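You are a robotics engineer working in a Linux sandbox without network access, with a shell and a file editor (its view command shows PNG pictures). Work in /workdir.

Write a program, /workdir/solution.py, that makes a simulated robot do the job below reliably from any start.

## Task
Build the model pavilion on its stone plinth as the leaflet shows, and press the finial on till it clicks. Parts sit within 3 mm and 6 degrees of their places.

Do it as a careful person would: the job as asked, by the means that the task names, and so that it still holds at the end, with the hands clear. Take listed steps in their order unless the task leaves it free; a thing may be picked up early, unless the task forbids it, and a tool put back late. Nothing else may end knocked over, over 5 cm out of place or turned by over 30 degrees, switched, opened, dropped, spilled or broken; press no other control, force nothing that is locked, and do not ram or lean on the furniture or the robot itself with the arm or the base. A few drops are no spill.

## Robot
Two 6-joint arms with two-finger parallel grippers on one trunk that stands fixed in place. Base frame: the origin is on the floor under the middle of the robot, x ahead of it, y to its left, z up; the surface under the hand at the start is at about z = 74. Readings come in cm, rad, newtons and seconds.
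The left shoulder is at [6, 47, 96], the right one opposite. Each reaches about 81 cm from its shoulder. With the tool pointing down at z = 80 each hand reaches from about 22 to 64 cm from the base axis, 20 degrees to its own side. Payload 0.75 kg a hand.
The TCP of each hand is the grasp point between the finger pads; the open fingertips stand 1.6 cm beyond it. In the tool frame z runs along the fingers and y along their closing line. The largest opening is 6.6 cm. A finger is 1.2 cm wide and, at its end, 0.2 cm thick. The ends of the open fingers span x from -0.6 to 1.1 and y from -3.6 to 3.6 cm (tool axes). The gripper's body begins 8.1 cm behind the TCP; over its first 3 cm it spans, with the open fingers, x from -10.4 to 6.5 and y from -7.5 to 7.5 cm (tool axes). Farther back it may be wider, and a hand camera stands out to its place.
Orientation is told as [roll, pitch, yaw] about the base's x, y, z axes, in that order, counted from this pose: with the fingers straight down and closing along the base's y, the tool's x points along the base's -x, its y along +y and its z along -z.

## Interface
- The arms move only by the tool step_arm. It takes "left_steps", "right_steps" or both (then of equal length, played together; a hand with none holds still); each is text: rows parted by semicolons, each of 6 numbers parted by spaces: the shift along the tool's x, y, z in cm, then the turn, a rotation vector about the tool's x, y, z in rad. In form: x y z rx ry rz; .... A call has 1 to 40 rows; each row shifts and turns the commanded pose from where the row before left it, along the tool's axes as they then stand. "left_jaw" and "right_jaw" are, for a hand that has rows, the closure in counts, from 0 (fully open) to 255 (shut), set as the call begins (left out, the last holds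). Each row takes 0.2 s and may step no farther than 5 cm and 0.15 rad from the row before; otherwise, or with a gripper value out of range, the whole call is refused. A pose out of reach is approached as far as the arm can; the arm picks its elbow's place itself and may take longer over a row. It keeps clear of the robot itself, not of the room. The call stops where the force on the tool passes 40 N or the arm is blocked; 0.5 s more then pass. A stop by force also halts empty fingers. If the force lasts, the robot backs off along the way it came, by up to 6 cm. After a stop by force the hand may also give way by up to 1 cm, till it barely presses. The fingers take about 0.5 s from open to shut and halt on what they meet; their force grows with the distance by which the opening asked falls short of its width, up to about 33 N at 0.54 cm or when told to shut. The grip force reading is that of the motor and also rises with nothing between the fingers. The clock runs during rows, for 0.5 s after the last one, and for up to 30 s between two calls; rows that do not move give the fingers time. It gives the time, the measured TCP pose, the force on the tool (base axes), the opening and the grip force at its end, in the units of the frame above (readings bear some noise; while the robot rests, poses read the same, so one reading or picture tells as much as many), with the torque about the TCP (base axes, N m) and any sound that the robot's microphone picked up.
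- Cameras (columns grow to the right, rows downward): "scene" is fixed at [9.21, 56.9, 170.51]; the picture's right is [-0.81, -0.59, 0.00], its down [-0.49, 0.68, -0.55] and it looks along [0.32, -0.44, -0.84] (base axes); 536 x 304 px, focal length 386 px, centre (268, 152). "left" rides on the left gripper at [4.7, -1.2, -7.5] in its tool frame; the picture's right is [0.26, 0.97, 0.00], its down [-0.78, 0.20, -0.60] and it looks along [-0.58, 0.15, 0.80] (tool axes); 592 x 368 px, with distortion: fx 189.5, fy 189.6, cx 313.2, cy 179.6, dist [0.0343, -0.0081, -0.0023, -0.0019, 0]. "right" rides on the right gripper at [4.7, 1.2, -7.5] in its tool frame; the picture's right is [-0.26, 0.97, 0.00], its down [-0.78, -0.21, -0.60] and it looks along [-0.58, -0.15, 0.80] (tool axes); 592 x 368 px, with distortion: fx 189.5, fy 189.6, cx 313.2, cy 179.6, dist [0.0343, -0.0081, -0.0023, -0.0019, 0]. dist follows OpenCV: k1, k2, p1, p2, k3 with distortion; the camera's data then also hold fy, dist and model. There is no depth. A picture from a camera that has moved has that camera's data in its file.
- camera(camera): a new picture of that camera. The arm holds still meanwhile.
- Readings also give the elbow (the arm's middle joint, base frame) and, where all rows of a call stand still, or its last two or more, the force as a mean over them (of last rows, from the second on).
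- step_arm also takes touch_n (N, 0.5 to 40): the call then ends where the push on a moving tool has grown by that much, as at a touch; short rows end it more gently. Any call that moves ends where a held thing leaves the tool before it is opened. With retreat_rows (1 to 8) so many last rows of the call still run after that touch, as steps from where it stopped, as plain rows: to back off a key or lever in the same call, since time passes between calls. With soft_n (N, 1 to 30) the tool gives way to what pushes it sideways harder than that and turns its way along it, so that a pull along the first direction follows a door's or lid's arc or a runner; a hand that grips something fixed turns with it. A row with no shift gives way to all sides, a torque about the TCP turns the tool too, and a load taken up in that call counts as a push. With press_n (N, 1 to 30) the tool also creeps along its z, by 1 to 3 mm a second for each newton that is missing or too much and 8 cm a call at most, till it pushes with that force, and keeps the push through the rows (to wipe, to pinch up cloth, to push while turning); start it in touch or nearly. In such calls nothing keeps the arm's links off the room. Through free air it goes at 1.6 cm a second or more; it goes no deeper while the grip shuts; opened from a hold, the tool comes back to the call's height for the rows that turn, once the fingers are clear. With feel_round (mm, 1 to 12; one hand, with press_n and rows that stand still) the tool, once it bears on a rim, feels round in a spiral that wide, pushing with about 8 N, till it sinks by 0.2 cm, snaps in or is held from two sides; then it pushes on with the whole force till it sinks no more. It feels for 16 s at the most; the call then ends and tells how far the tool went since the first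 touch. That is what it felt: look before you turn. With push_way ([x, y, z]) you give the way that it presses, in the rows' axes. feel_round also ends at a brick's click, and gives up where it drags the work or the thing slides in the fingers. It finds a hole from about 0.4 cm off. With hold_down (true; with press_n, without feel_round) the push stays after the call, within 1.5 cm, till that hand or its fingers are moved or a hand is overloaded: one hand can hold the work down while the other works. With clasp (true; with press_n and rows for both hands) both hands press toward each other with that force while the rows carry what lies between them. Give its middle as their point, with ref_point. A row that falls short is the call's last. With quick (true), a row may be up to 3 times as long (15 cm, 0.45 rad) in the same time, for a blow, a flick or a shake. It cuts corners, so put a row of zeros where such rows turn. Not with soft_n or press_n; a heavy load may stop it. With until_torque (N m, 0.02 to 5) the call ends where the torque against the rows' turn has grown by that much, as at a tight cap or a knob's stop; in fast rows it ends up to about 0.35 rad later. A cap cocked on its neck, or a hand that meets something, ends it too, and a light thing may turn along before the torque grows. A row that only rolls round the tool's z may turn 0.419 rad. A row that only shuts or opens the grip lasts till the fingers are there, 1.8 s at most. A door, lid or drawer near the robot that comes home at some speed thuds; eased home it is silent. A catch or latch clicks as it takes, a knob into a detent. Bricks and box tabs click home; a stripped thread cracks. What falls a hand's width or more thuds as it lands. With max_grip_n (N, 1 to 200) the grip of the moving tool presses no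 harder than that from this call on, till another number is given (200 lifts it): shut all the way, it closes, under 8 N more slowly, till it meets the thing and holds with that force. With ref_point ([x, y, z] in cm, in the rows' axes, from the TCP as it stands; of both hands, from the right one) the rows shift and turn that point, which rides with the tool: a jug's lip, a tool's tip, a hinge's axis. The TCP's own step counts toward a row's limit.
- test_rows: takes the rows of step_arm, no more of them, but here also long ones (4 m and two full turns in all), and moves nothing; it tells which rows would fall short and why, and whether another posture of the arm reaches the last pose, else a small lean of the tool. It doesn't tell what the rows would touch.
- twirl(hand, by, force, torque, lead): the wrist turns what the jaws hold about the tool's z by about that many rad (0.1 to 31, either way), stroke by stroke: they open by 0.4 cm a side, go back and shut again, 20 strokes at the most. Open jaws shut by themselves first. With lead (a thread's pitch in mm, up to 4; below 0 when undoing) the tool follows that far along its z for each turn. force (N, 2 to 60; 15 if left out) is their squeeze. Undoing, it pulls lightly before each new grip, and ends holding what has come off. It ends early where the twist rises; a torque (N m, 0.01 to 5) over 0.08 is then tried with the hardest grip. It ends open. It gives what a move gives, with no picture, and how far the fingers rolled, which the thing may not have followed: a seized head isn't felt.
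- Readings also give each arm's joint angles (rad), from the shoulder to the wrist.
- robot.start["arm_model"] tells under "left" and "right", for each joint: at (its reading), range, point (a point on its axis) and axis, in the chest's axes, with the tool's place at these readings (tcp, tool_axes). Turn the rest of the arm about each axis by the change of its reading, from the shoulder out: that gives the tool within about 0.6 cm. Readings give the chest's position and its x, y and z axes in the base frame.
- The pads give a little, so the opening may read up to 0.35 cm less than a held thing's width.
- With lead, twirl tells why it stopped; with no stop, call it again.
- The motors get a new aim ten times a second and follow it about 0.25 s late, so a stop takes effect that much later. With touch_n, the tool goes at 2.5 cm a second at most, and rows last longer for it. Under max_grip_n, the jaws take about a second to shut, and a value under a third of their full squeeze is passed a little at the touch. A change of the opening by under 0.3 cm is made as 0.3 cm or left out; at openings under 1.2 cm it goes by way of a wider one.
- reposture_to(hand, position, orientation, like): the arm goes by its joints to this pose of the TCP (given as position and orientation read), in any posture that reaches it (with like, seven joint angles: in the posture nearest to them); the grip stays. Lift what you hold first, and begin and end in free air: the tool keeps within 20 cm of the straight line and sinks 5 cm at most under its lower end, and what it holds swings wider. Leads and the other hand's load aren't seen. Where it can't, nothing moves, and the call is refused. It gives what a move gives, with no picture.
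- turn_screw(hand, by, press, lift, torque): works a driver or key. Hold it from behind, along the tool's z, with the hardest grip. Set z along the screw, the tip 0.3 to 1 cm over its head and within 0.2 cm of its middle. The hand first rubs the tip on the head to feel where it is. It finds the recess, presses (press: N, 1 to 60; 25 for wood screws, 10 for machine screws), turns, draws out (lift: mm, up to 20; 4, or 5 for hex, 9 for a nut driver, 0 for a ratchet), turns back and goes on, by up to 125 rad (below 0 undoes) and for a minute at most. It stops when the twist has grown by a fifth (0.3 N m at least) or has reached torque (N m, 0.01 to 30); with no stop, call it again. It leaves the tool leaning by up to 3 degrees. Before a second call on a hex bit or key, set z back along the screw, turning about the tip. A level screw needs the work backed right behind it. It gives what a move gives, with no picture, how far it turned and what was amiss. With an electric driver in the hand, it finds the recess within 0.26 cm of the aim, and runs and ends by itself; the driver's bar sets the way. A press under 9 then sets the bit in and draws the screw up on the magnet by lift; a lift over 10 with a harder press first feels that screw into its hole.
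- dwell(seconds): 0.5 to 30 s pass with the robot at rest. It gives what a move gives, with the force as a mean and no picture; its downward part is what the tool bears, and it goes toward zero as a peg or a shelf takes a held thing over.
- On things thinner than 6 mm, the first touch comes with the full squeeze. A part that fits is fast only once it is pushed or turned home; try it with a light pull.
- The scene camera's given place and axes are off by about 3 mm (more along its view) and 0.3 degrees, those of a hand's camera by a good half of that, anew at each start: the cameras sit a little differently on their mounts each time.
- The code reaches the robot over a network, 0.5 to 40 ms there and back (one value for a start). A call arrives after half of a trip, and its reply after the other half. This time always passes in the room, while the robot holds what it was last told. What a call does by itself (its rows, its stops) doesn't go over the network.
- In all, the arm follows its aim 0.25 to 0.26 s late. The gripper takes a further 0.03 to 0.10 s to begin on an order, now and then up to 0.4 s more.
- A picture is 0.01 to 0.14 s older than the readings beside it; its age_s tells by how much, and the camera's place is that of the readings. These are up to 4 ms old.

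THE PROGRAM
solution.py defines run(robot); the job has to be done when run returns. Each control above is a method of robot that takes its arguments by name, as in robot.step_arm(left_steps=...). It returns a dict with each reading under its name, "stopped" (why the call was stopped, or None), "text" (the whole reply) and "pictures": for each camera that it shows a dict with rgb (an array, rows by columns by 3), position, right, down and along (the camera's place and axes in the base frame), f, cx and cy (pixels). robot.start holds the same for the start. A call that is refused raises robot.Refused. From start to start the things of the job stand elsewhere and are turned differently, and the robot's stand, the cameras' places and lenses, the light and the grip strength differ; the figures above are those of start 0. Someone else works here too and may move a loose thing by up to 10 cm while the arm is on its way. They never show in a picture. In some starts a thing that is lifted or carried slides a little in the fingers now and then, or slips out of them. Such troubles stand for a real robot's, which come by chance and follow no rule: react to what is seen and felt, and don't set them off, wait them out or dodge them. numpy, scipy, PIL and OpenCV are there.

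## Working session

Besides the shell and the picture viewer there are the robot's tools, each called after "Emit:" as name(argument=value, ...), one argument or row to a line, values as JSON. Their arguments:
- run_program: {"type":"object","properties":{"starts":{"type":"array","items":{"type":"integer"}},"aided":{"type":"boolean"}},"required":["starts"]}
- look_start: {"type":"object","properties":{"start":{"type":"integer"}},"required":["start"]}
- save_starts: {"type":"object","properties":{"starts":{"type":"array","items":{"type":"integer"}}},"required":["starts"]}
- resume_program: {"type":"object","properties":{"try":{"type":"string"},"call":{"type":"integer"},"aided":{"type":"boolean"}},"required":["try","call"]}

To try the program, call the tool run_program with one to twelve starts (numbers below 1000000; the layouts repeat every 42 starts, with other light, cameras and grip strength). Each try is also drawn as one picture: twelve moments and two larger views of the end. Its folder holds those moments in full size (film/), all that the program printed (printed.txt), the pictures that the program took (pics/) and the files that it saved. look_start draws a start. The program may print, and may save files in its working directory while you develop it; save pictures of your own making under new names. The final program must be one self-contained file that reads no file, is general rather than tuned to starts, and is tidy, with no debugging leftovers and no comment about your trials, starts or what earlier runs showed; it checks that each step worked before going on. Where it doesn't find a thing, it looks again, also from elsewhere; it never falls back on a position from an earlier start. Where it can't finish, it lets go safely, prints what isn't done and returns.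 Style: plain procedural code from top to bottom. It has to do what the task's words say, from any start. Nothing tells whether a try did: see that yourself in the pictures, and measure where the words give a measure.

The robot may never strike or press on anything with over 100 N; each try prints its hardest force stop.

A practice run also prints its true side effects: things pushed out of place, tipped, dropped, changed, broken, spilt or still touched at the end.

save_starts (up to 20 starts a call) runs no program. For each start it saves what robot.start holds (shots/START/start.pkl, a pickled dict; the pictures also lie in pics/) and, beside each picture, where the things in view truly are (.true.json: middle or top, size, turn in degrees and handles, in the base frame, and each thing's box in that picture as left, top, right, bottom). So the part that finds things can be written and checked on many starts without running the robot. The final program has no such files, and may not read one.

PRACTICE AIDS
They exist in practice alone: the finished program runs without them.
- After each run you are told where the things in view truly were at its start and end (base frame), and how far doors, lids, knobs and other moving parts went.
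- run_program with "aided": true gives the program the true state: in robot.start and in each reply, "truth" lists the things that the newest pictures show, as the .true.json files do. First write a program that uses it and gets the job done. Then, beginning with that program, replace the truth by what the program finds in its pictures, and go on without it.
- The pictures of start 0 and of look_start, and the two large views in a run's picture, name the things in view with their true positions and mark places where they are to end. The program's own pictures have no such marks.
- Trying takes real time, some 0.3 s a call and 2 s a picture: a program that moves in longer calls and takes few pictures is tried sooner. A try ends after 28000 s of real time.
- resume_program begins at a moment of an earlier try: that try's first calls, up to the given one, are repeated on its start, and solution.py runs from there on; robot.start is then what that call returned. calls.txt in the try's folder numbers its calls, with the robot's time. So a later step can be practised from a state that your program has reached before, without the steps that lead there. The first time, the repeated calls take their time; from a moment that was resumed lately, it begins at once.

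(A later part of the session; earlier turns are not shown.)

```bash
cd /workdir; cat src/60_search.py src/70_grasps.py
```

```text
# ---------------------------------------------------------------- finding things

CELL = 0.5
WORKTOP = np.array([[14, -72, TABLE_Z + 0.25], [92, 68, TABLE_Z + 8]])
ERROR_SPREAD = np.repeat([0.03, 0.03, 0.17, 0.003, 0.5, 0.01], 3)
VIEW_SLACK = np.repeat([0.08, 0.003], 3)
ON_TABLE = np.diag([1, 1, 0, 0, 0, 0.15])
TUMBLED = np.diag([0.7, 0.7, 0.7, 0.2, 0.2, 0.2])
YAWS = spin(Z, np.radians(np.arange(0, 360, 7.5)))
SHOWS_TOO = {'red': ('railing', 'column', 'lantern', 'large roof', 'small roof'),
             'green': ('beam', 'large roof', 'small roof'), 'yellow': ('large roof', 'small roof', 'finial'),
             'stone': ('plinth', 'table', 'lantern'), 'gold': ('beam', 'large roof', 'small roof')}


def colour_volume(views, bounds, masked=(), known=()):
    """For a grid of points: how much of each colour the views show there, beside masked things and before known ones."""
    axes = [np.arange(low, high, CELL) for low, high in bounds.T]
    total = np.zeros((len(views[0]['maps']), *map(len, axes)), np.float32)
    weights = np.full_like(total[0], 0.8 if known else 0.1)
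    for view in views:
        view = dict(view, blind=view['blind'] | silhouette(view, masked))
        shadowed = dict(view, blind=silhouette(view, known))
        for level, z in enumerate(axes[2]):
            sheet = np.stack(np.meshgrid(*axes[:2], z, indexing='ij'), -1)[:, :, 0]
            pixels, shown = in_sight(view, sheet)
            if known:
                doubtful = shown & ~in_sight(shadowed, sheet)[1]
                shown[doubtful] = first_hits(view['pose'][:3, 3], sheet[doubtful], known)[0] > 1
            weight = shown * 1500 / ((sheet - view['pose'][:3, 3]) ** 2 + 100).sum(-1)
            total[..., level] += np.stack([sample(colour_map, pixels) for colour_map in view['maps']]) * weight
            weights[..., level] += weight
    return {'values': total / weights, 'low': bounds[0]}


def stands_clear(kind, pose, known, overlap):
    """Whether no more of a thing than the share overlap lies within known things."""
    room = gaps(carry(pose, np.vstack([SHAPES[kind]['middle'], SHAPES[kind]['probes']])), known)
    return room[0] > 0.7 - overlap and (room < 0).mean() < overlap


def main_colour(kind):
    return [body['colour'] for body in SHAPES[kind]['solids'] if body['colour'] != 'tan'][-1]


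def depth_in(kind, points):
    """How far points lie within the part of a kind that has its main colour."""
    return -np.min([body_gaps(body, points) for body in SHAPES[kind]['solids'] if body['colour'] == main_colour(kind)], 0)


def colour_marks(kind, rest):
    """The points that should and should not have a kind's main colour when it lies on the table in this pose."""
    corners = carry(rest, SHAPES[kind]['points'])
    cloud = np.random.default_rng(0).uniform(corners.min(0), np.minimum(corners.max(0), TABLE_Z + 7), (2000, 3))
    within = cloud[depth_in(kind, carry(inverse(rest), cloud)) > 0.1][:80]
    if kind == 'leaflet':
        return carry(inverse(rest), within), np.array([[x, 2 if abs(x) > 22 else -3, 0.3] for x in np.arange(-27, 28, 1.5)])
    footprint = ConvexHull((corners[:, None, :2] + circle(1.1, 8)).reshape(-1, 2))
    border = footprint.points[np.r_[footprint.vertices, footprint.vertices[0]]]
    way = np.r_[0, np.cumsum(length(np.diff(border, axis=0)))]
    beside = np.stack([np.interp(np.linspace(0, way[-1], 36), way, axis) for axis in border.T], 1)
    return carry(inverse(rest), within), carry(inverse(rest), at_height(beside, within[:, 2].mean()))


def likeliest(volume, kind, seeds, trials):
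    """Poses, the best first, that match the colours: each trial, a pose with its marks, is tried at each seed cell."""
    values = volume['values'][COLOURS.index(main_colour(kind))]
    strides = np.array(values.strides) // values.itemsize

    def colour_at(pose, points):
        offsets = (carry(pose, points) / CELL).round().astype(int) @ strides
        return values.take((seeds @ strides)[:, None] + offsets, mode='clip').mean(1)

    scores = np.array([colour_at(pose, within) - 0.8 * colour_at(pose, beside) for pose, within, beside in trials])
    which, score = scores.argmax(0), scores.max(0)
    while score.max(initial=0) > 0.1:
        best = score.argmax()
        yield shift(volume['low'] + seeds[best] * CELL) @ trials[which[best]][0]
        score[length(seeds - seeds[best]) * CELL < (0.8 if seeds[:, 2].any() else 2)] = 0


def proposals(volume, kind, turns, known, count):
    """The poses on the table, clear of known things, in which a kind best matches the colours."""
    side = int(SHAPES[kind]['radius']) + 1
    from_above = volume['values'][COLOURS.index(main_colour(kind)), :, :, :8].max(2)
    seeds = np.argwhere(cv2.blur(from_above, (side, side))[..., None] > 0.08)
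    trials = []
    for rest in rests(kind, turns):
        marks = colour_marks(kind, rest)
        trials += [(shift(-volume['low'] * Z) @ yaw @ rest, *marks) for yaw in YAWS if kind != 'leaflet' or yaw[0, 1] > 0.7]
    poses = likeliest(volume, kind, seeds[(seeds % (3 if kind == 'leaflet' else 1) == 0).all(1)], trials)
    return list(itertools.islice((pose for pose in poses if stands_clear(kind, pose, known, 0.1)), count))


def tumbled_proposals(volume, kind, known, count):
    """The poses, at any height and turned any way, in which a kind best matches the colours."""
    middle, radius = SHAPES[kind]['middle'], SHAPES[kind]['radius']
    cloud = middle + np.random.default_rng(0).uniform(-1, 1, (40000, 3)) * (radius + 1)
    depth = depth_in(kind, cloud)
    marks = cloud[depth > 0.1][:70], cloud[np.abs(depth + 0.8) < 0.2][:70]
    blurred = uniform_filter(volume['values'][COLOURS.index(main_colour(kind))] ** 2, 3 + 2 * int(radius / 3))
    seeds = np.transpose(np.unravel_index(blurred.argsort(None)[-500:], blurred.shape))
    turns = np.tile(UPRIGHT, (5000, 1, 1))
    turns[:, :3, :3] = Rotation.random(len(turns), np.random.default_rng(0)).as_matrix()
    poses = likeliest(volume, kind, seeds, [(turn, *marks) for turn in turns @ shift(-middle)])
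    return list(itertools.islice((pose for pose in poses if stands_clear(kind, pose, known + [ROOM], 0.55)), count))


def nearest_views(views, thing, count=4):
    def worth(view):
        shown = in_sight(view, carry(thing['pose'], thing['shape']['probes']))[1].mean()
        return shown / length(middle_of(thing) - view['pose'][:3, 3])
    return [dict(view) for view in sorted(views, key=worth, reverse=True)[:count]]


def look_alikes(kind, pose):
    """The poses in which a kind looks nearly as it does in this one, and lies as low."""
    poses = pose @ LOOK_ALIKES.get(kind, [UPRIGHT])
    lowest = carry(poses, SHAPES[kind]['points'])[..., 2].min(1)
    return shift(np.outer(lowest[0] - lowest, Z)) @ poses


def blocked_view(views, thing, known):
    """How much of its colour the views show where they should look through a beam's notches or a railing's bars."""
    kind, pose = thing['kind'], thing['pose']
    points = carry(pose, SEE_THROUGH[kind])
    total, weights = 0.5e-6, 1e-6
    for view in views:
        eye = view['pose'][:3, 3]
        pixels, shown = in_sight(view, points)
        shown &= first_hits(eye, points, known + view['blockers'])[0] > 1
        shown &= np.isinf(first_hits(eye, points - 0.2 * pose[:3, 2], [thing] * (kind == 'beam'))[0])
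        weight = shown * (((points - eye) @ pose[:3, 1]) / length(points - eye) ** 2) ** 2
        total += sample(view['maps'][COLOURS.index(main_colour(kind))], pixels[None])[0] @ weight
        weights += weight.sum()
    return total / weights


def fitted(views, kind, pose, known, slack):
    """A thing fitted from this pose, the share of it that agrees with the views, and its merit among look-alikes."""
    thing = make_thing(kind, pose)
    near = nearest_views(views, thing)
    fit(near, [([thing], slack)], known + [thing], (7, 5, 3, 2), VIEW_SLACK)
    good, count = tally(near, [thing], known + [thing])
    share, merit = good / max(count, 12), 2 * good - count
    if kind in SEE_THROUGH:
        merit = 0.5 * share + 0.25 * (pose[2, 2] + 0.18) ** 2 - blocked_view(views, thing, known)
    return thing, share, merit


def best_match(views, kind, poses, known, astray):
    """Fits a kind from each of these poses; gives the thing that agrees best with the views, and how well.

    A thing that has gone astray may lie any way up, and on other things.
    """
    best = None, 0.0
    for pose in poses:
        if astray:
            pose = fitted(views, kind, pose, known, TUMBLED)[0]['pose']
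        alikes = look_alikes(kind, pose) if astray or kind in ('plinth', 'beam', 'finial') else [pose]
        thing, share, _ = max((fitted(views, kind, alike, known, TUMBLED if astray else ON_TABLE) for alike in alikes),
                              key=lambda trial: trial[2])
        if share > best[1] and stands_clear(kind, thing['pose'], known + [ROOM] * astray, 0.55 if astray else 0.1):
            best = thing, share
        if best[1] > (0.75 if astray else 0.6):
            break
    return best


def calibrate(world, views, things, slack, view_slack):
    """Fits the errors of both arms, so that their readings tell where the views were truly taken."""
    _, information = fit(views, [([thing], slack) for thing in things], world['things'], (4, 3, 2), view_slack)
    count = 6 * len(things)
    scale = np.tile(view_slack, len(views))
    prior = np.r_[np.ones(count), np.full(len(scale), 1e-3)]
    doubt = inverse(information + np.diag(prior))
    view_doubt = 4 * doubt[count:, count:] * np.outer(scale, scale) + np.diag(np.tile(VIEW_SLACK / 4, len(views)) ** 2)
    weight = np.linalg.cholesky(inverse(view_doubt)).T

    def view_steps(scaled):
        errors = dict(zip(HANDS, scaled.reshape(2, -1) * ERROR_SPREAD))
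        return np.concatenate([difference(camera_pose(view['hand'], errors[view['hand']], view['joints']), view['pose'])
                               for view in views])

    start = np.concatenate([world['arms'][hand]['errors'] / ERROR_SPREAD for hand in HANDS])
    best = least_squares(lambda scaled: np.r_[scaled, weight @ view_steps(scaled)], start, method='lm', ftol=1e-4).x
    for hand, scaled in zip(HANDS, best.reshape(2, -1)):
        world['arms'][hand]['errors'] = scaled * ERROR_SPREAD
    steps = view_steps(best)
    for view, step in zip(views, steps.reshape(-1, 6)):
        view['pose'] = nudged(view['pose'], step)
    following = doubt[:count, count:] @ np.linalg.solve(doubt[count:, count:], steps / scale)
    for thing, step in zip(things, following.reshape(-1, 6)):
        thing['pose'] = nudged(thing['pose'], slack @ step)


def plinth_in(view, guess):
    """The plinth as one view shows it, whatever is amiss with the view's pose, and how well it agrees."""
    best = None, 0.0
    if in_sight(view, carry(guess, SHAPES['plinth']['probes']))[1].mean() < 0.5:
        return best
    for pose in proposals(colour_volume([view], around(guess[:3, 3], 22, 2.6)), 'plinth', [UPRIGHT], [], 3) + [guess]:
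        plinth = make_thing('plinth', max(pose @ LOOK_ALIKES['plinth'], key=lambda each: each[:3, 0] @ guess[:3, 0]))
        fit([view], [([plinth], np.diag([2, 2, 2, 0.06, 0.06, 0.15]))], [plinth], (16, 12, 9, 6, 4, 3, 2), np.zeros(6))
        share = agreement([view], plinth, [plinth], least=200)
        if share > best[1]:
            best = plinth, share
        if share > 0.8:
            break
    return best


def around(place, reach, height):
    """The bounds of the space over the table near a place."""
    return np.c_[np.clip([place[:2] - reach, place[:2] + reach], *WORKTOP[:, :2]), WORKTOP[0, 2] + [0, height]]


def overview(world, offset):
    """Views from high up over the whole table."""
    views = []
    for hand, arm in world['arms'].items():
        if arm['held']:
            continue
        for heading, reach, tilt, twist in ((-0.1, 38, 0, -1.4), (0.4, 43, 0, -0.9), (0.8, 48, 0.05, -0.8),
                                            (0.55, 50, 0.1, 0.4), (0.75, 36, -0.1, 0.8)):
            joints = backward(spin(Z, -SIDE[hand] * (heading + offset)) @ shift([reach, 0, 9])
                              @ spin(Y, np.pi - tilt) @ spin(Z, -SIDE[hand] * twist))
            if travel(world, arm, joints, WIDE_OPEN):
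                views.append(look(world, arm))
    return views


def views_around(world, arm, target, count, near, far):
    """Views of a place from postures that differ as much as may be."""
    postures = vantages(world, arm, target, near, far, [ROOM] + world['things'])
    chosen = [arm['joints']]
    for _ in range(min(count, len(postures))):
        apart = length((postures[:, None] - chosen) * [4, 2, 1.5, 1, 1, 0.6]).min(1)
        chosen.append(postures[apart.argmax()])
    return [look(world, arm) for joints in sorted(chosen[1:], key=lambda joints: joints[5])
            if travel(world, arm, joints, WIDE_OPEN)]


def calibrate_on_plinth(world, views):
    """Finds the plinth and calibrates both arms on views of it, which are added to views."""
    volume = colour_volume(views, WORKTOP)
    world['things'] = [make_thing('unseen', np.eye(4))]
    world['things'] += [make_thing('leaflet', pose) for pose in proposals(volume, 'leaflet', [UPRIGHT], [], 1)]
    for pose in proposals(volume, 'plinth', [UPRIGHT], [], 4):
        plinth, share = max((plinth_in(view, guess) for view in nearest_views(views, make_thing('plinth', pose), 2)
                             for guess in pose @ LOOK_ALIKES['plinth']), key=lambda sighting: sighting[1])
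        if share > 0.7:
            break
    else:
        return None
    plinth['pose'] = shift([*plinth['pose'][:2, 3], TABLE_Z]) @ spin(Z, yaw_of(plinth['pose']))
    for hand in HANDS[::-1]:
        park(world, world['arms'][OTHER[hand]])
        views += views_around(world, world['arms'][hand], middle_of(plinth), 5, 22, 34)
    sound = []
    for view in views:
        seen, share = plinth_in(view, plinth['pose'])
        if share > 0.72:
            view['pose'] = plinth['pose'] @ inverse(seen['pose']) @ view['pose']
            sound.append(view)
    if min(sum(view['hand'] == hand for view in sound) for hand in HANDS) < 4:
        return None
    world['things'] = [plinth]
    for _ in range(2):
        calibrate(world, sound, [plinth], 2 * ON_TABLE, 10 * VIEW_SLACK)
    for view in views:
        view['pose'] = camera_pose(view['hand'], world['arms'][view['hand']]['errors'], view['joints'])
    return plinth if min(agreement([view], plinth, [plinth]) for view in sound) > 0.5 else None


def survey(world, offset):
    """Calibrates the arms and finds the things on the table; tells whether the calibration is sound."""
    for arm in world['arms'].values():
        arm['errors'] = np.zeros(len(ERROR_SPREAD))
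    views = overview(world, offset)
    plinth = world['plinth'] = calibrate_on_plinth(world, views)
    if plinth is None:
        return False
    plinth.update(site='plinth', place=UPRIGHT)
    volume = colour_volume(views, WORKTOP)
    things, world['lost'] = world['things'], []
    for kind in ('leaflet', 'rackful', 'large roof', 'small roof', 'lantern', 'table', *['beam'] * 4, 'finial'):
        if kind == 'finial':
            volume = colour_volume(views, WORKTOP, things)
        poses = proposals(volume, kind, RESTING[kind][:2 if kind == 'finial' else 1], things, 4)
        thing, share = best_match(views, kind, poses, things, False)
        if share < (0.01 if kind == 'leaflet' else 0.3):
            if kind in ('leaflet', 'rackful'):
                return False
            world['lost'].append(make_thing(kind, poses[0] if poses else plinth['pose']))
        elif kind == 'rackful':
            things += [dict(make_thing(name, thing['pose'] @ place), site='rack', place=place)
                       for name, place in [('rack', UPRIGHT)] + IN_RACK]
        else:
            things.append(thing)
    calibrate(world, views, [thing for thing in things if thing['kind'] not in ('leaflet', 'rack')],
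              0.3 * ON_TABLE, 3 * VIEW_SLACK)
    world['front'] = min(carry(thing['pose'], thing['shape']['points'])[:, 0].min() for thing in things)
    return True


def find_in(views, lost, known, reach):
    """The thing within reach of where a lost one was last that is most like it, and how well it agrees."""
    kind, last = lost['kind'], middle_of(lost)
    masked = [thing for thing in known if thing['kind'] in ('leaflet', *SHOWS_TOO[main_colour(kind)])]
    volume = colour_volume(views, around(last, reach, max(10, last[2] - TABLE_Z + 3) if reach < 20 else 8), masked, known)
    poses = [lost['pose']] + proposals(volume, kind, RESTING[kind], known, 3)
    if kind == 'plinth':
        return best_match(views, kind, poses, known, False)
    return best_match(views, kind, poses + tumbled_proposals(volume, kind, known, 6), known, True)


def seek(world, lost):
    """Looks for a lost thing, first near where it was last and then all over the table; tells whether it is found."""
    def close_views(place, near, far):
        arms = [arm for arm in world['arms'].values() if not arm['held']]
        return [view for arm in arms for view in views_around(world, arm, place, 3, near, far)]

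    views = close_views((middle_of(lost) + TABLE_Z * Z) * [1, 1, 0.5], 22, 32)
    thing, share = find_in(views, lost, world['things'], 18) if views else (None, 0)
    if share < 0.5:
        views += overview(world, world['random'].uniform(-0.1, 0.15))
        thing, share = find_in(views, lost, world['things'], 200)
    if thing and share < 0.7:
        views += close_views(middle_of(thing), 16, 26)
        thing, share = find_in(nearest_views(views, thing, 8), thing, world['things'], 12)
    if share < 0.42:
        return False
    lost['pose'] = thing['pose']
    world['lost'], world['things'] = without(world['lost'], lost), world['things'] + [lost]
    return True


# ---------------------------------------------------------------- choosing grasps

PAD = np.array([0.33, 0, 0.9])
BACKED_OFF = shift(-6 * Z)
PINCHES = {  # the width between the fingers, how many turns about z leave the part as it was, and where to pinch
    'table': (3.8, 24, shift([3.45 * Z])),
    'railing': (0.6, 2, np.r_[shift([[x, 0, 3.6] for x in (-3.3, 0, 3.3)]),
                              [shift([x, -0.55 * side, 2.1]) @ spin(X, side * QUARTER)
                               for x in (-2.5, 2.5) for side in (1, -1)]]),
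    'column': (1.6, 24, shift(np.outer([2, 5.5, 7.5, 9.3], Z))),
    'beam': (1.6, 2, np.array([roll @ shift([x, 0, 1]) for roll in LOOK_ALIKES['beam'] for x in (-7, -3.7, 0, 3.7, 7)])),
    'large roof': (5.1, 4, shift([4.95 * Z])),
    'lantern': (4.2, 4, shift([3 * Z])),
    'small roof': (2.35, 4, spin(Z, np.radians(np.arange(0, 90, 15))) @ shift(4.15 * Z)),
    'finial': (1.33, 24, shift([2.55 * Z])),
}
HANDOVER_COST, STOP_COST = 1.5, 2.0
GRACE = 0.1


def symmetries(kind):
    count = PINCHES[kind][1]
    return spin(Z, np.arange(count) * 2 * np.pi / count)


def width_in(kind, grasps):
    """How wide a part is between the fingers in these grasps."""
    return np.where(np.abs(grasps[..., 2, 1]) > 0.7, SHAPES[kind]['points'][:, 2].max(), PINCHES[kind][0])


def opening_for(kind, grasps):
    return np.minimum(width_in(kind, grasps) + 1.6, WIDE_OPEN)


@functools.cache
def grasps_of(kind):
    """Tool poses, in a part's frame, in which only the finger pads meet the part."""
    most = 150 if kind in ('table', 'lantern') else 105
    tilts = spin(Y, np.pi - np.radians(np.arange(-most, most + 1, 15 if kind in ('beam', 'column') else 7.5)))
    grasps = (PINCHES[kind][2][:, None] @ tilts @ shift(-PAD)).reshape(-1, 4, 4)
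    return grasps[hand_room(grasps, width_in(kind, grasps) + 0.3, [make_thing(kind, UPRIGHT)]) > 0.1]


def hold_costs(arm, kind, poses, grasps, things, grace=0.0):
    """How awkward it is to take or leave a part in these poses with these grasps; infinite where an arm cannot.

    With grace, the margins that are kept in planning may be used up.
    """
    tools = poses @ grasps
    costs = strain(joints_for(arm, tools), grace)
    room = np.where(np.isfinite(costs), 1.0, -1.0)
    openings = np.broadcast_to(opening_for(kind, grasps), room.shape)
    for stage in tools, tools @ BACKED_OFF, tools @ shift(-3 * Z), shift(3 * Z) @ tools:
        able = room > -3 * grace
        joints, empty = joints_for(arm, stage[able]), dict(arm, width=openings[able], held=None)
        room[able] = np.minimum(room[able], np.where(strain(joints, grace) < np.inf, arm_room(empty, joints, things, 1), -1))
    costs = costs + 0.4 * (1 - room) + 2 * np.maximum(-room, 0) + 0.3 * np.maximum(tools[..., 2, 0], 0)
    return np.where(room > -3 * grace, costs, np.inf)


def wobble(grasps):
    """How readily a part turns in these grasps when it is pushed from below."""
    pads = carry(grasps, PAD[None])[..., 0, :]
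    return (length(pads[..., :2]) / 3.2) ** 2 + 0.05 * pads[..., 2]


def place_costs(arm, kind, goal, grasps, things, grace=0.0):
    """The cost of putting a part at its goal, for each of its symmetries and each grasp."""
    camera_gap = gaps((grasps @ CAMERA_MOUNT[arm['hand']])[:, :3, 3], [make_thing(kind, UPRIGHT)])
    return (3 * hold_costs(arm, kind, goal @ symmetries(kind)[:, None], grasps, things, grace)
            + wobble(grasps) + 0.2 * (6 - camera_gap))


def meeting_costs(kind, grasp):
    """For each symmetry and grasp of a part: how near a second hand comes to the one that holds it."""
    own, radii = hand_balls(opening_for(kind, grasp))
    theirs = carry(symmetries(kind)[:, None] @ grasps_of(kind), hand_balls(opening_for(kind, grasps_of(kind)))[0])
    room = np.array([(cdist(each.reshape(-1, 3), carry(grasp, own)) - radii).min(1) for each in theirs])
    room = (room.reshape(theirs.shape[:-1]) - radii).min(-1)
    cost = HANDOVER_COST * (1 if kind in ('railing', 'column', 'beam') else 3)
    return np.where(room > 0.6, cost + 0.5 * ramp(-room, -2.5, -0.6), np.inf)


@functools.cache
def handover_costs(kind):
    return np.array([meeting_costs(kind, grasp).min(0) for grasp in grasps_of(kind)])


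def stops_for(world, kind, turns, things):
    """Poses on free parts of the table in which a part, resting in these ways, can be put down."""
    spots = np.array([[x, y, TABLE_Z + 1] for x in range(22, 62, 2) for y in range(-50, 51, 2)], float)
    stops = []
    for rest in rests(kind, turns):
        reach = length(carry(rest, SHAPES[kind]['points'])[:, :2]).max()
        room = np.minimum(gaps(spots, without(things, ROOM), 25), gaps(spots + 8 * Z, [ROOM], 25) + reach / 2) - reach
        room = np.minimum(room, spots[:, 0] - world['front'] - reach / 2 - 3)
        cramped = 100 * (room < 1) + 3 * np.maximum(5 - room, 0)
        chosen = [spots[(length(spots[:, :2] - wish) + cramped).argmin()] for wish in ([33, 0], [46, 28], [46, -28])]
        count = PINCHES[kind][1] if abs(rest[2, 2]) > 0.9 else 1
        yaws = spin(Z, np.arange(0, 2 * np.pi / count - 0.01, np.pi / 6))
        stops += [shift(spot * [1, 1, 0]) @ yaw @ rest for spot in chosen for yaw in yaws]
    return np.array(stops)


def slanting_pick(world, parts):
    """A grasp at an angle, in which the closing fingers turn a part that no hand reaches squarely."""
    best = {'cost': np.inf}
    for part, arm, slant in itertools.product(parts, world['arms'].values(), (-1, -0.75, -0.5, -0.25, 0.25, 0.5, 0.75, 1)):
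        kind, things = part['kind'], without(world['things'], part)
        grasps = (symmetries(kind)[:, None] @ grasps_of(kind)).reshape(-1, 4, 4)
        grasps = grasps[np.abs((part['pose'] @ grasps)[:, 2, 1]) < 0.15]
        pads = carry(part['pose'] @ grasps, PAD[None])[:, 0]
        poses = shift(pads) @ spin(Z, slant) @ shift(-pads) @ part['pose']
        costs = (2 * hold_costs(arm, kind, poses, grasps, [ROOM] + things) + 2 * slant ** 2 + 0.2 * wobble(grasps)
                 + 10 * (gaps(carry(poses, part['shape']['probes']), things, 1) < 0.5).mean(1))
        if costs.min(initial=np.inf) < best['cost']:
            k = costs.argmin()
            best = {'cost': costs[k], 'part': part, 'arm': arm, 'grasp': inverse(part['pose']) @ poses[k] @ grasps[k],
                    'squared': grasps[k]}
    return best


def plan_for(world, parts, goal, whim):
    """The cheapest way to get one of these parts to its goal; whim is a random cost that varies the choice.

    'onward' tells for each hand and grasp what the rest of the way costs, and 'stops' with 'stop costs'
    the same for poses on the table. Handovers and stops are only weighed where they may pay.
    """
    parts = [part for part in parts if part['kind'] == 'beam' and part['pose'][2, 2] * goal[2, 2] > 0.5] or parts
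    kind, arms = parts[0]['kind'], world['arms']
    grasps = grasps_of(kind)
    variants = symmetries(kind)[:, None] @ grasps
    things = [ROOM] + without(world['things'], *parts[:len(parts) == 1])
    onward = {hand: place_costs(arms[hand], kind, goal, grasps, things).min(0) for hand in HANDS}
    picks = [(part, hand, world['random'].uniform(0, whim, variants.shape[:2])
              + hold_costs(arms[hand], kind, part['pose'], variants, [ROOM] + without(world['things'], part)))
             for part in parts for hand in HANDS]
    plan = {'onward': onward, 'stops': np.zeros((0, 4, 4)), 'stop costs': np.zeros(0)}
    for bound in HANDOVER_COST + min(costs.min() for costs in onward.values()) + 0.3, 2 * STOP_COST, np.inf:
        part, hand, costs = min(((part, hand, costs + onward[hand]) for part, hand, costs in picks),
                                key=lambda pick: pick[2].min())
        plan.update(part=part, arm=arms[hand], grasp=variants.reshape(-1, 4, 4)[costs.argmin()], cost=costs.min())
        if plan['cost'] < bound:
            return plan
        if bound == 2 * STOP_COST:
            turns = [shift(-goal[:3, 3]) @ goal]
            turns += [turn for turn in RESTING[kind][1:] if abs(turn[2, 2] - part['pose'][2, 2]) < 0.4]
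            plan['stops'] = stops_for(world, kind, turns, things)
            holds = {hand: np.array([hold_costs(arms[hand], kind, stop, variants, things).min(0) for stop in plan['stops']])
                     for hand in HANDS}
        for hand in HANDS * 2:
            if len(plan['stops']):
                plan['stop costs'] = (STOP_COST * (3 if kind in ('railing', 'column') else 1)
                                      + np.min([holds[each] + onward[each] for each in HANDS], (0, 2)))
                onward[hand] = np.minimum(onward[hand], (holds[hand] + plan['stop costs'][:, None]).min(0))
            onward[hand] = np.minimum(onward[hand], (handover_costs(kind) + onward[OTHER[hand]]).min(1))
    return plan | slanting_pick(world, parts) if np.isfinite(plan['stop costs']).any() else plan
```

```bash
cd /workdir; cat src/75_handling.py
```

```text
# ---------------------------------------------------------------- measuring from close by

IN_HAND = np.diag([0.4, 0.15, 0.4, 0.035, 0.1, 0.035])
LYING = np.diag([0.5, 0.5, 0.04, 0.015, 0.015, 0.075])
SEATED = np.diag([0.05, 0.05, 0.02, 0.006, 0.006, 0.01])
LET_GO = np.diag([0.27, 0.27, 0.2, 0.045, 0.045, 0.06])
SWAYING = np.diag([0.15, 0.15, 0.02, 0, 0, 0.015])
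NEAR_SPANS = (14, 10, 7, 4, 3, 2, 2)


def on_site(world, site):
    """The plinth or the rack, and then the parts that sit on it."""
    return sorted((thing for thing in world['things'] if thing.get('site') == site), key=lambda thing: thing['place'][2, 3])


def site_groups(world, site):
    """Takes all parts of a site to be right in their places, and tells in what groups they may be off."""
    base, *parts = on_site(world, site)
    for part in parts:
        part['pose'] = base['pose'] @ part['place']
    aloft = [part for part in parts if part['place'][2, 3] > 10]
    return [([base] + parts, 0.25 * ON_TABLE)] + [(aloft, SWAYING)] * bool(aloft) + [([part], SEATED) for part in parts]


def in_hand(arm):
    """A held part as a group: it may slide and turn between the pads."""
    tool, part = tool_pose(arm), arm['held']
    return [part], slack_at(np.kron(np.eye(2), tool[:3, :3]) @ IN_HAND, part['pose'][:3, 3] - carry(tool, PAD[None])[0])


def measure(world, arms, groups, view_slack):
    """Fits things to new views, and the arms' poses with them.

    The first group is sought both far from and near to where it is expected, and what still agrees badly
    from random starts. Tells how well that group agrees with all views, and the others with each view.
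    """
    for arm in arms:
        arm['drift'] = np.eye(4)
        if arm['held']:
            arm['held']['pose'] = tool_pose(arm) @ arm['grip']
    views, scene = [look(world, arm) for arm in arms], world['things']
    part, *others = members_of(groups)
    movers, sought = views + [part] + others, np.r_[0, -len(views):0]
    first = [mover['pose'] for mover in movers]
    start, trials = np.zeros((len(groups) + len(views), 6)), []
    for count in range(14):
        steps, _ = fit(views, groups, scene, NEAR_SPANS[3 * (count % 2):], view_slack, start.ravel())
        good, total = np.transpose([tally([view], others, scene) for view in views])
        shares = np.r_[agreement(views, part, scene), (good + 5) / (total + 5)]
        merit = shares.sum() - 0.08 * length(steps[sought]).sum() - 0.05 * (count > 1)
        note('   trial', count, shares, length(steps[sought]), merit) if count > 1 else 0
        trials.append((merit, shares, steps, [mover['pose'] for mover in movers]))
        _, shares, steps, poses = max(trials, key=lambda trial: trial[0])
        done = count == 13 or (count > 0 and shares.min() > 0.7 - 0.035 * count)
        for mover, pose in zip(movers, poses if done else first):
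            mover['pose'] = pose
        if done:
            break
        start, doubted = steps.copy(), sought[shares < 0.65] if count else [0]
        start[doubted] = world['random'].normal(0, 0.5 * np.sqrt(count), (len(doubted), 6))
    for arm, view, pose in zip(arms, views, first):
        arm['drift'] = view['pose'] @ inverse(pose)
        if arm['held']:
            arm['grip'] = inverse(tool_pose(arm)) @ arm['held']['pose']
    return shares


def grip_unchanged(world, arm):
    """Measures how a part lies in the hand; tells whether that is much as it was thought to."""
    before = arm['grip']
    if measure(world, [arm], [in_hand(arm)], 0 * VIEW_SLACK)[0] < 0.5:
        arm['grip'], arm['held']['pose'] = before, tool_pose(arm) @ before
    note('  grip', difference(arm['grip'], before) * [10, 10, 10, 1000, 1000, 1000])
    return length(difference(inverse(arm['grip']), inverse(before)) * [1, 1, 1, 4, 4, 4]) < 1


# ---------------------------------------------------------------- handling

def close_on(world, arm, part, grasp, opening):
    """Comes up to a part and grips it; backs off if the fingers are blocked or close on nothing."""
    there = (glide(world, arm, part['pose'] @ grasp @ shift(-2.5 * Z), 0.3, opening)
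             and glide(world, arm, part['pose'] @ grasp, 0.17))
    if there:
        play(world, arm, [], 5, 0)
        if arm['width'] > 0.5 * width_in(part['kind'], grasp) - 0.1:
            arm.update(held=part, grip=inverse(tool_pose(arm)) @ part['pose'], tried=np.zeros(3))
            arm['grip'][1, 3] = inverse(grasp)[1, 3]
            return True
    let_go(world, arm, opening)
    return False


def let_go(world, arm, opening):
    arm['held'] = None
    tool = tool_pose(arm)
    play(world, arm, [], 3, opening)
    glide(world, arm, shift(0.2 * Z) @ tool @ shift(-2 * Z), 1)
    glide(world, arm, shift(0.3 * Z) @ tool @ BACKED_OFF, 1)


def pick_up(world, plan):
    """Looks at a part from close by, grips it and lifts it."""
    arm, part, grasp = plan['arm'], plan['part'], plan['grasp']
    expected = part['pose']
    if not travel(world, arm, joints_for(arm, expected @ grasp @ BACKED_OFF), WIDE_OPEN):
        return False
    groups = [([part], SEATED)] + site_groups(world, 'rack') if 'site' in part else [([part], LYING)]
    if measure(world, [arm], groups, 2 * VIEW_SLACK)[0] < 0.35:
        lose(world, part)
        return False
    if length(difference(part['pose'] @ grasp, expected @ grasp) * [1, 1, 1, 8, 8, 8]) > 2:
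        return False
    if not close_on(world, arm, part, grasp, opening_for(part['kind'], grasp) + 2.5 * ('squared' in plan)):
        return False
    if 'squared' in plan:
        arm['grip'] = inverse(plan['squared'])
    part.pop('site', None)
    tool = tool_pose(arm)
    return glide(world, arm, shift(0.6 * Z) @ tool, 1) and glide(world, arm, shift(3 * Z) @ tool, 1)


def hand_over(world, giver, costs):
    """Passes a part to the other hand in the air; costs are those of the grasps that hand may take."""
    taker, part = other_arm(world, giver), giver['held']
    kind, things = part['kind'], [ROOM] + without(world['things'], part)
    order = costs.ravel().argsort()[:12]
    grasps = (symmetries(kind)[:, None] @ grasps_of(kind)).reshape(-1, 4, 4)[order]
    poses = shift(world['random'].uniform([world['front'] + 6, -15, 86], [48, 15, 102], (8000, 3)))
    poses[:, :3, :3] = Rotation.random(len(poses), world['random']).as_matrix()
    ease = hold_costs(giver, kind, poses, inverse(giver['grip']), things)
    ease += 0.03 * (poses[:, 2, 3] - 90) + 0.05 * np.maximum(world['front'] + 14 - poses[:, 0, 3], 0)
    poses, ease = poses[ease.argsort()[:400]], np.sort(ease)[:400]
    totals = (ease[:, None] + hold_costs(taker, kind, poses[:, None], grasps, things) + costs.ravel()[order]
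              + ramp(-arm_room(giver, joints_for(giver, poses @ inverse(giver['grip'])), things), -5, -2)[:, None])
    where, which = np.unravel_index(totals.argmin(), totals.shape)
    if np.isinf(totals.min()) or not travel(world, giver, joints_for(giver, poses[where] @ inverse(giver['grip']))):
        return False
    if not (grip_unchanged(world, giver)
            and travel(world, taker, joints_for(taker, part['pose'] @ grasps[which] @ BACKED_OFF), WIDE_OPEN)):
        return False
    if measure(world, [giver, taker], [in_hand(giver)], [0 * VIEW_SLACK, 3 * VIEW_SLACK])[0] < 0.35:
        return False
    if not close_on(world, taker, part, grasps[which], opening_for(kind, grasps[which])):
        return False
    let_go(world, giver, giver['width'] + 1.7)
    return True


def put_down(world, arm, pose):
    """Sets a held part on the table."""
    part = arm['held']
    if not (travel(world, arm, joints_for(arm, shift(3 * Z) @ pose @ inverse(arm['grip']))) and grip_unchanged(world, arm)):
        return False
    for height in 0.7, -0.1:
        glide(world, arm, shift(height * Z) @ pose @ inverse(arm['grip']), 0.3)
    let_go(world, arm, arm['width'] + 1.7)
    part['pose'] = pose
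    return True


def set_aside(world, arm):
    """Lays a held part on a free part of the table, in whatever way it can rest there and from as low as may be."""
    kind, things = arm['held']['kind'], [ROOM] + without(world['things'], arm['held'])
    turns = spin(X, QUARTER * np.arange(4)) if kind == 'beam' else RESTING[kind]
    stops = (stops_for(world, kind, turns, things)[:, None] @ symmetries(kind)).reshape(-1, 4, 4)
    for rise in shift(np.outer([0, 0, 0.5, 1, 2, 3, 5, 8], Z)):
        costs = hold_costs(arm, kind, rise @ stops, inverse(arm['grip']), things, GRACE)
        costs += world['random'].uniform(0, 0.5, len(stops))
        if np.isfinite(costs.min()) and put_down(world, arm, rise @ stops[costs.argmin()]):
            break
```

```bash
cd /workdir; cat src/80_steps.py src/90_run.py
```

```text
# ---------------------------------------------------------------- seating a part

def slots(kind, support, places, depth, reach, *leeways, inset=0.0):
    """The places on the plinth that one of the leaflet's steps fills.

    A part goes depth into its support, and its fit reaches out by reach. A leeway tells by how much it may
    miss along x, along y and in turn as it passes the rim. A part with two leeways goes in one end after
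    the other, each aimed inset toward the middle.
    """
    return [{'kind': kind, 'support': support, 'place': place, 'depth': depth, 'reach': reach,
             'leeways': np.array(leeways), 'inset': inset} for place in places]


STEPS = [
    slots('table', 'plinth', shift([1.6 * Z]), 0.8, 0, (0.055, 0.055, 9)),
    slots('railing', 'plinth', spin(Z, QUARTER * np.array([0, 1, 3])) @ shift([0, BAY, 1.6]), 0.8, 4.2,
          (0.12, 0.04, 0.03), (0.1, 0.15, 0.06), inset=0.1),
    slots('column', 'plinth', shift(at_height(CORNERS, 1.0)), 1.4, 0, (0.045, 0.045, 9)),
    slots('beam', 'column', shift([[0, y, 11.2] for y in (-BAY, BAY)]), 1.3, BAY, (0.1, 0.1, 0.018)),
    slots('beam', 'beam', shift([[x, 0, 12.6] for x in (-BAY, BAY)]) @ spin(Z, QUARTER) @ OVERTURNED, 0.7, BAY,
          (0.045, 0.12, 0.015), (0.045, 0.15, 0.04)),
    slots('large roof', 'beam', shift([11.9 * Z]), 0.7, 4.6, (0.07, 0.07, 0.015)),
    slots('lantern', 'large roof', shift([16.3 * Z]), 0.8, 2.1, (0.045, 0.045, 0.02)),
    slots('small roof', 'lantern', shift([19.4 * Z]), 0.7, 1.7, (0.05, 0.05, 0.025)),
    slots('finial', 'small roof', shift([23.9 * Z]), 0.9, 0, (0.06, 0.06, 9)),
]
DIP = 0.6
SUNK = 0.63


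def supports_of(world, slot, place):
    return [thing for thing in on_site(world, 'plinth')
            if thing['kind'] == slot['support'] and length(thing['place'][:2, 3] - place[:2, 3]) < 9]


def goal_of(world, slot, point=np.zeros(3)):
    """The pose that a point of a part has in its slot, going by where the tops of its supports have been seen."""
    base, place = world['plinth']['pose'], slot['place'] @ shift(point)
    meant, seen = [], []
    for thing in supports_of(world, slot, place):
        points = thing['shape']['points']
        top = points[points[:, 2] > points[:, 2].max() - 0.01]
        meant += list(carry(base @ thing['place'], top))
        seen += list(carry(thing['pose'], top))
    meant_middle, seen_middle = np.mean(meant, 0), np.mean(seen, 0)
    turn = np.angle(np.vdot((meant - meant_middle) @ [1, 1j, 0], (seen - seen_middle) @ [1, 1j, 0]))
    return shift(seen_middle) @ spin(Z, turn) @ shift(-meant_middle) @ base @ place


def height_over(world, slot, part):
    """How far the highest side of a part's fit stands over its slot; infinite where it is not over it."""
    goal = goal_of(world, slot)
    miss = min((difference(pose, goal) for pose in part['pose'] @ symmetries(part['kind'])), key=length)
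    tilt = abs(goal[:3, 1] @ miss[3:]) if part['kind'] in ('railing', 'beam') else length(miss[3:5])
    note('  height', abs(miss[2]) + tilt * slot['reach'], miss * [10, 10, 10, 1000, 1000, 1000]) if length(miss) < 3 else 0
    return abs(miss[2]) + tilt * slot['reach'] if length(miss[:2]) < 0.6 and length(miss[3:]) < 0.2 else np.inf


def entries(world, arm, slot):
    """The points of a held part that have yet to pass the rim, in turn, each with its goal and leeway."""
    part, depth, reach = arm['held'], slot['depth'], slot['reach']
    if len(slot['leeways']) == 1:
        sunk = height_over(world, slot, part) < SUNK * depth
        return [] if sunk else [(np.zeros(3), goal_of(world, slot), slot['leeways'][0])]
    upright = np.sign(slot['place'][2, 2])
    ends = {side: np.array([side * reach, 0, 2 * depth * (upright < 0)]) for side in (1, -1)}
    goals = {side: goal_of(world, slot, end - side * slot['inset'] * X) for side, end in ends.items()}
    misses = {side: (part['pose'] @ shift(end) - goals[side])[:3, 3] for side, end in ends.items()}
    sunk = [side for side, miss in misses.items() if -1 < miss[2] < SUNK * depth and length(miss[:2]) < 0.6]
    pad, camera = carry(inverse(arm['grip']), np.array([PAD, CAMERA_MOUNT[arm['hand']][:3, 3]]))[:, 0]
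    lowest = min(ends, key=lambda side: misses[side][2])
    first = lowest if misses[lowest][2] < depth - 0.15 else np.sign(-pad if abs(pad) > 1.7 else camera + 1.5)
    skew = np.cross(goals[1][:3, 0], unit((goals[1] - goals[-1])[:3, 3]))[2]
    slant = spin(Z, upright * skew) @ spin(Y, upright * first * DIP / (2 * reach))
    return [(ends[side], goals[side] @ slant, leeway)
            for side, leeway in zip((first, -first), slot['leeways']) if side not in sunk]


def hovering(world, arm, slot, gap):
    """The tool's pose in which the point of its part that goes in next is a gap over the rim."""
    point, goal, _ = entries(world, arm, slot)[0]
    return shift((slot['depth'] + gap) * Z) @ goal @ shift(-point) @ inverse(arm['grip'])


def watch(world, holder, slot):
    """Brings the free hand's camera to where it best shows a held part over its slot."""
    watcher, part = other_arm(world, holder), holder['held']
    groups = [in_hand(holder)] + site_groups(world, 'plinth')
    tool = goal_of(world, slot) @ inverse(holder['grip'])
    things = surroundings(world, watcher) + arm_things(holder, joints_for(holder, tool))
    things += hand_things(tool @ BACKED_OFF, WIDE_OPEN) + hand_things(shift(3 * Z) @ tool, holder['width'])
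    own = view_from(world, holder, holder['joints'])
    postures = np.vstack([vantages(world, watcher, part['pose'][:3, 3], near, 1.4 * near, things)[:12]
                          for near in (11, 15, 21, 29)])[:32]
    rows = []
    for point, goal, leeway in entries(world, holder, slot):
        supports = [freedom(thing, groups, goal[:3, 3]) for thing in supports_of(world, slot, slot['place'] @ shift(point))]
        rows += list(weighing(goal, leeway, 0.5, 1).T @ (freedom(part, groups, goal[:3, 3]) - np.mean(supports, 0)))
    rows = np.pad(rows, ((0, 0), (0, 12)))

    def doubt(joints):
        _, information = fit([dict(own), view_from(world, watcher, joints)], groups, world['things'], (0,), 4 * VIEW_SLACK)
        return np.trace(rows @ np.linalg.solve(information + np.eye(len(information)), rows.T))

    return any(travel(world, watcher, joints, WIDE_OPEN) for joints in sorted(postures, key=doubt)[:4])


def sight(world, group):
    """Measures a part and the pavilion with both hands' cameras; tells whether all were found."""
    shares = measure(world, list(world['arms'].values()), [group] + site_groups(world, 'plinth'), 4 * VIEW_SLACK)
    if shares[1:].max() < 0.35 and len(on_site(world, 'plinth')) == 1:
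        lose(world, world['plinth'])
    return shares[0] > 0.3 and shares[1:].max() >= 0.35


def weighing(goal, leeway, height, tilt):
    """The matrix that weighs the six figures of a miss at goal: the less leeway, the more."""
    weights = [0.05 / leeway[0], 0.05 / leeway[1], height, tilt, tilt, 0.05 / leeway[2]]
    return np.kron(np.eye(2), spin(Z, yaw_of(goal))[:3, :3]) * weights


def lower(world, arm, point, goal, leeway, rim_height, floor):
    """Lowers a point of a held part in small steps to floor over its goal, and past the rim only while in line.

    It ends early where the part is held up, and then eases off. What is learnt of the joints' friction
    while the part may touch is dropped.
    """
    free = {name: arm[name] for name in ('sag', 'lag', 'doubt')}
    miss = difference(goal, arm['held']['pose'] @ shift(point))
    waited = stalled = 0
    for count in range(30):
        over, off = -miss[2] - rim_height, miss @ weighing(goal, leeway, 0, 0)
        if -miss[2] < floor or stalled >= (3 if over < 0.15 else 5):
            break
        if over > 0.15 and not stalled:
            free = {name: arm[name] for name in free}
        allowed = 0.05 + 0.003 * waited
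        descend = over < -0.15 or length(off) < allowed + 0.1 * max(over - 0.15, 0) + 0.04 * (over < 0.05)
        step = miss * [0.8, 0.8, 0, 0.5, 0.5, 0.8]
        if over < -0.15:
            step = 0.5 * step - np.r_[np.clip(-miss[2] - floor + 0.05, 0.15, 0.3) * Z, 0, 0, 0]
            creep(world, arm, point, step, np.eye(6)[:, :3])
        elif over > 0.15 and (count == 0 or abs(off[5]) > allowed or (not descend and waited % 5 == 4)):
            descend = False
            poise(world, arm, point, step, weighing(goal, leeway, 0.1, 1))
        else:
            step[2] = -0.17 if descend else np.clip(0.25 - over, -0.17, 0.2)
            creep(world, arm, point, step, weighing(goal, leeway, 1 if descend else 0.3 if over > 0.1 else 0.7, 0))
        note('  lower', miss @ weighing(goal, [0.005, 0.005, 5e-5], 10, 1000), descend, stalled)
        before, miss = miss, difference(goal, arm['held']['pose'] @ shift(point))
        waited += not descend
        stalled = 0 if miss[2] - before[2] > 0.04 else stalled + (1 if descend else 0.5 * (step[2] < -0.1))
    arm.update(free)
    play(world, arm, [forward(arm['joints'] + arm['sag'])])


def line_up(world, arm, slot):
    """Brings a held part over its slot: only a little up from a rim that it has just missed, else clear of it."""
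    point, goal, _ = entries(world, arm, slot)[0]
    miss = difference(arm['held']['pose'] @ shift(point), goal)
    if miss[2] < slot['depth'] + 0.45:
        if miss[2] > 0 and length(miss[:2]) < 0.5 and length(miss[3:]) < 0.12:
            return glide(world, arm, hovering(world, arm, slot, 0.3), 0.18)
        glide(world, arm, shift((slot['depth'] + 0.8 - miss[2]) * Z) @ tool_pose(arm))
    return glide(world, arm, hovering(world, arm, slot, 0.7), 0.3)


def insert(world, arm, slot):
    """Works a held part into its slot, end by end and with a look after each move; tells whether it is in.

    What stays on the rim is raised and tried again, aimed off by a growing scatter.
    """
    part, misses, lowered = arm['held'], 0, 0
    for _ in range(10 * len(slot['leeways']) ** 2):
        if 'clicked' in part or not sight(world, in_hand(arm)):
            break
        ways = entries(world, arm, slot)
        if not ways:
            return True
        point, goal, leeway = ways[0]
        miss = difference(goal, part['pose'] @ shift(point))
        note('  insert', len(ways), lowered, point[0], miss @ weighing(goal, [0.005, 0.005, 5e-5], 10, 1000))
        if 0 < lowered <= len(ways) or length(miss * [1, 1, 0, 8, 8, 5]) > 0.4:
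            misses, lowered = misses + bool(lowered), 0
            line_up(world, arm, slot)
        else:
            aside = shift(world['random'].normal(0, min(0.012 * misses, 0.05), 3) * [1, 1, 0])
            lower(world, arm, point, aside @ goal, leeway, slot['depth'], slot['depth'] - 0.36 if ways[1:] else 0.06)
            lowered = len(ways)
    return 'clicked' in part


def press_home(world, arm):
    """Presses a held part straight down, ever harder, till it clicks or slides in the fingers."""
    part, trim = arm['held'], np.zeros(6)
    start = part['pose']
    for force in range(4, 38, 3):
        step = difference(start, part['pose'])
        note('  press', force, step * [10, 10, 10, 1000, 1000, 1000])
        if 'clicked' in part or step[2] > 1.2 or length(step[:2]) > 0.8:
            break
        effects = joint_effects(arm, np.zeros(3))
        turns, torques = np.linalg.solve(effects.T, step * [1, 1, 0, 1, 1, 1]), -force * effects[:, 2]
        trim += 0.5 * turns
        if not play(world, arm, [forward(arm['joints'] + arm['sag'] + turns + trim + torques / STIFFNESS)], 1):
            break
    load = backward(arm['command']) - arm['joints'] - arm['sag']
    play(world, arm, forward(arm['joints'] + arm['sag'] + np.outer(np.linspace(0.8, 0, 5), load)))


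def sits(world, part, slot):
    """Looks whether a part that has been let go sits in its slot."""
    part['pose'] = goal_of(world, slot)
    return sight(world, ([part], LET_GO)) and height_over(world, slot, part) < 0.3


def slide_home(world, arm, slot):
    """Lets a beam lie loose between the fingers, and pushes it along the lower ones till it drops into their notches."""
    part, goal = arm['held'], goal_of(world, slot)
    outward = unit((goal - world['plinth']['pose'])[:3, 3] * [1, 1, 0])
    tool = shift(slot['depth'] * Z) @ goal @ inverse(arm['grip'])
    arm['held'] = None
    play(world, arm, [], 3, arm['width'] + 0.65)
    for beyond in 0.5, 0.85, 1.2:
        glide(world, arm, shift(beyond * outward) @ tool, 0.2)
        glide(world, arm, tool, 0.2)
        if sits(world, part, slot):
            break


def seat(world, arm, slot):
    """Puts a held part into its slot; once it is in, lets go and looks how it sits.

    An upper beam is first set astride the lower ones, a little short of their notches.
    """
    part, astride = arm['held'], slot['kind'] == slot['support']
    aim = dict(slot, place=shift(astride * np.r_[-0.06 * slot['place'][:2, 3], slot['depth']]) @ slot['place'])
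    if not (travel(world, arm, joints_for(arm, hovering(world, arm, aim, 2.5)))
            and grip_unchanged(world, arm) and line_up(world, arm, aim) and watch(world, arm, aim)):
        return
    if not insert(world, arm, aim):
        glide(world, arm, shift((slot['depth'] + 0.8) * Z) @ tool_pose(arm))
        return
    if astride:
        slide_home(world, arm, slot)
    elif part['kind'] == 'finial':
        press_home(world, arm)
    let_go(world, arm, arm['width'] + 1.7)
    if not (sits(world, part, slot) or 'clicked' in part):
        lose(world, part)


# ---------------------------------------------------------------- the job

ROUNDS = 24


def move_on(world, arm, slot, plan):
    """Takes a held part one stage nearer its slot: into it, to the other hand, or to a stop on the table.

    Each of these costs the more the more often it has been tried with this grip.
    """
    part, grasp = arm['held'], inverse(arm['grip'])
    kind, things = part['kind'], [ROOM] + without(world['things'], part)
    stops = (plan['stops'][:, None] @ symmetries(kind)).reshape(-1, 4, 4)
    options = (place_costs(arm, kind, goal_of(world, slot), grasp[None], things, GRACE)[:, 0],
               meeting_costs(kind, grasp) + plan['onward'][OTHER[arm['hand']]],
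               hold_costs(arm, kind, stops, grasp, things, GRACE) + np.repeat(plan['stop costs'], PINCHES[kind][1]))
    placing, passing, stopping = (costs + tried * world['random'].uniform(0.5, 0.9, costs.shape)
                                  for costs, tried in zip(options, arm['tried']))
    least = [costs.min(initial=np.inf) for costs in (placing, passing, stopping)]
    choice = np.argmin(least)
    arm['tried'][choice] += 1
    note('  move_on', np.array(least))
    if np.isinf(least[choice]) or arm['tried'].sum() > 5:
        set_aside(world, arm)
    elif choice == 0:
        seat(world, arm, dict(slot, place=slot['place'] @ symmetries(kind)[placing.argmin()]))
    elif choice == 1:
        hand_over(world, arm, passing)
    else:
        put_down(world, arm, stops[stopping.argmin()])


def fill(world, slot):
    """Gets a part into a slot, going on from whatever has become of it; tells whether one sits there."""
    kind, plan = slot['kind'], None
    for count in range(ROUNDS):
        for thing in world['lost']:
            if thing['kind'] in (kind, 'plinth') and not any(seek(world, thing) for _ in range(2)):
                return False
        holders = [arm for arm in world['arms'].values() if arm['held']]
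        parts = [thing for thing in world['things'] if thing['kind'] == kind and thing.get('site') != 'plinth']
        for part in parts:
            if not holders and ('clicked' in part if kind == 'finial' else height_over(world, slot, part) < 0.3):
                part.update(site='plinth', place=slot['place'], pose=world['plinth']['pose'] @ slot['place'])
                return True
        with contextlib.suppress(Slipped):
            if holders:
                move_on(world, holders[0], slot, plan)
            else:
                plan = plan_for(world, parts, goal_of(world, slot), 0.2 * count)
                if np.isinf(plan['cost']):
                    return False
                pick_up(world, plan)
    return False


def open_slots(world):
    """The slots still to be filled, in the leaflet's order and the far ones of each step first."""
    base = world['plinth']['pose']
    shoulder = min(SHOULDER.values(), key=lambda point: length(point - base[:3, 3]))
    return [slot for step in STEPS
            for slot in sorted(step, key=lambda slot: -length((base @ slot['place'])[:3, 3] - shoulder))
            if not any(np.allclose(thing['place'], slot['place']) for thing in on_site(world, 'plinth'))]


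def make_world(robot):
    arms = {hand: {'hand': hand, 'errors': np.zeros(18), 'drift': np.eye(4), 'sag': np.zeros(6), 'held': None,
                   'lag': USUAL_LAG, 'doubt': (0.3 * USUAL_LAG[:, None, None]) ** 2 * np.eye(2),
                   'grip': None, 'fixed': False, 'lens': lens(robot.start['pictures'][hand])} for hand in HANDS}
    world = {'robot': robot, 'arms': arms, 'things': [], 'lost': [], 'random': np.random.default_rng(0)}
    take_readings(world, robot.start)
    for arm in arms.values():
        arm['command'] = forward(arm['joints'])
    return world


def build(world):
    """Fills the slots in order, as far as it can; gives the kinds of the parts that are left."""
    for slot in open_slots(world):
        if not fill(world, slot):
            break
    return [slot['kind'] for slot in open_slots(world)]


def withdraw(world):
    """Empties the hands and takes them clear of the work."""
    for arm in world['arms'].values():
        if arm['held']:
            with contextlib.suppress(Slipped):
                set_aside(world, arm)
    for arm in world['arms'].values():
        with contextlib.suppress(Slipped):
            park(world, arm)


def run(robot):
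    world = make_world(robot)
    if any(survey(world, offset) for offset in (0, 0.15, -0.12)):
        left = build(world)
        print('Not done. Still to be placed: ' + ', '.join(left) if left else 'The pavilion is built.')
    else:
        print('Not done: the plinth was not found, so nothing has been built.')
    withdraw(world)
```

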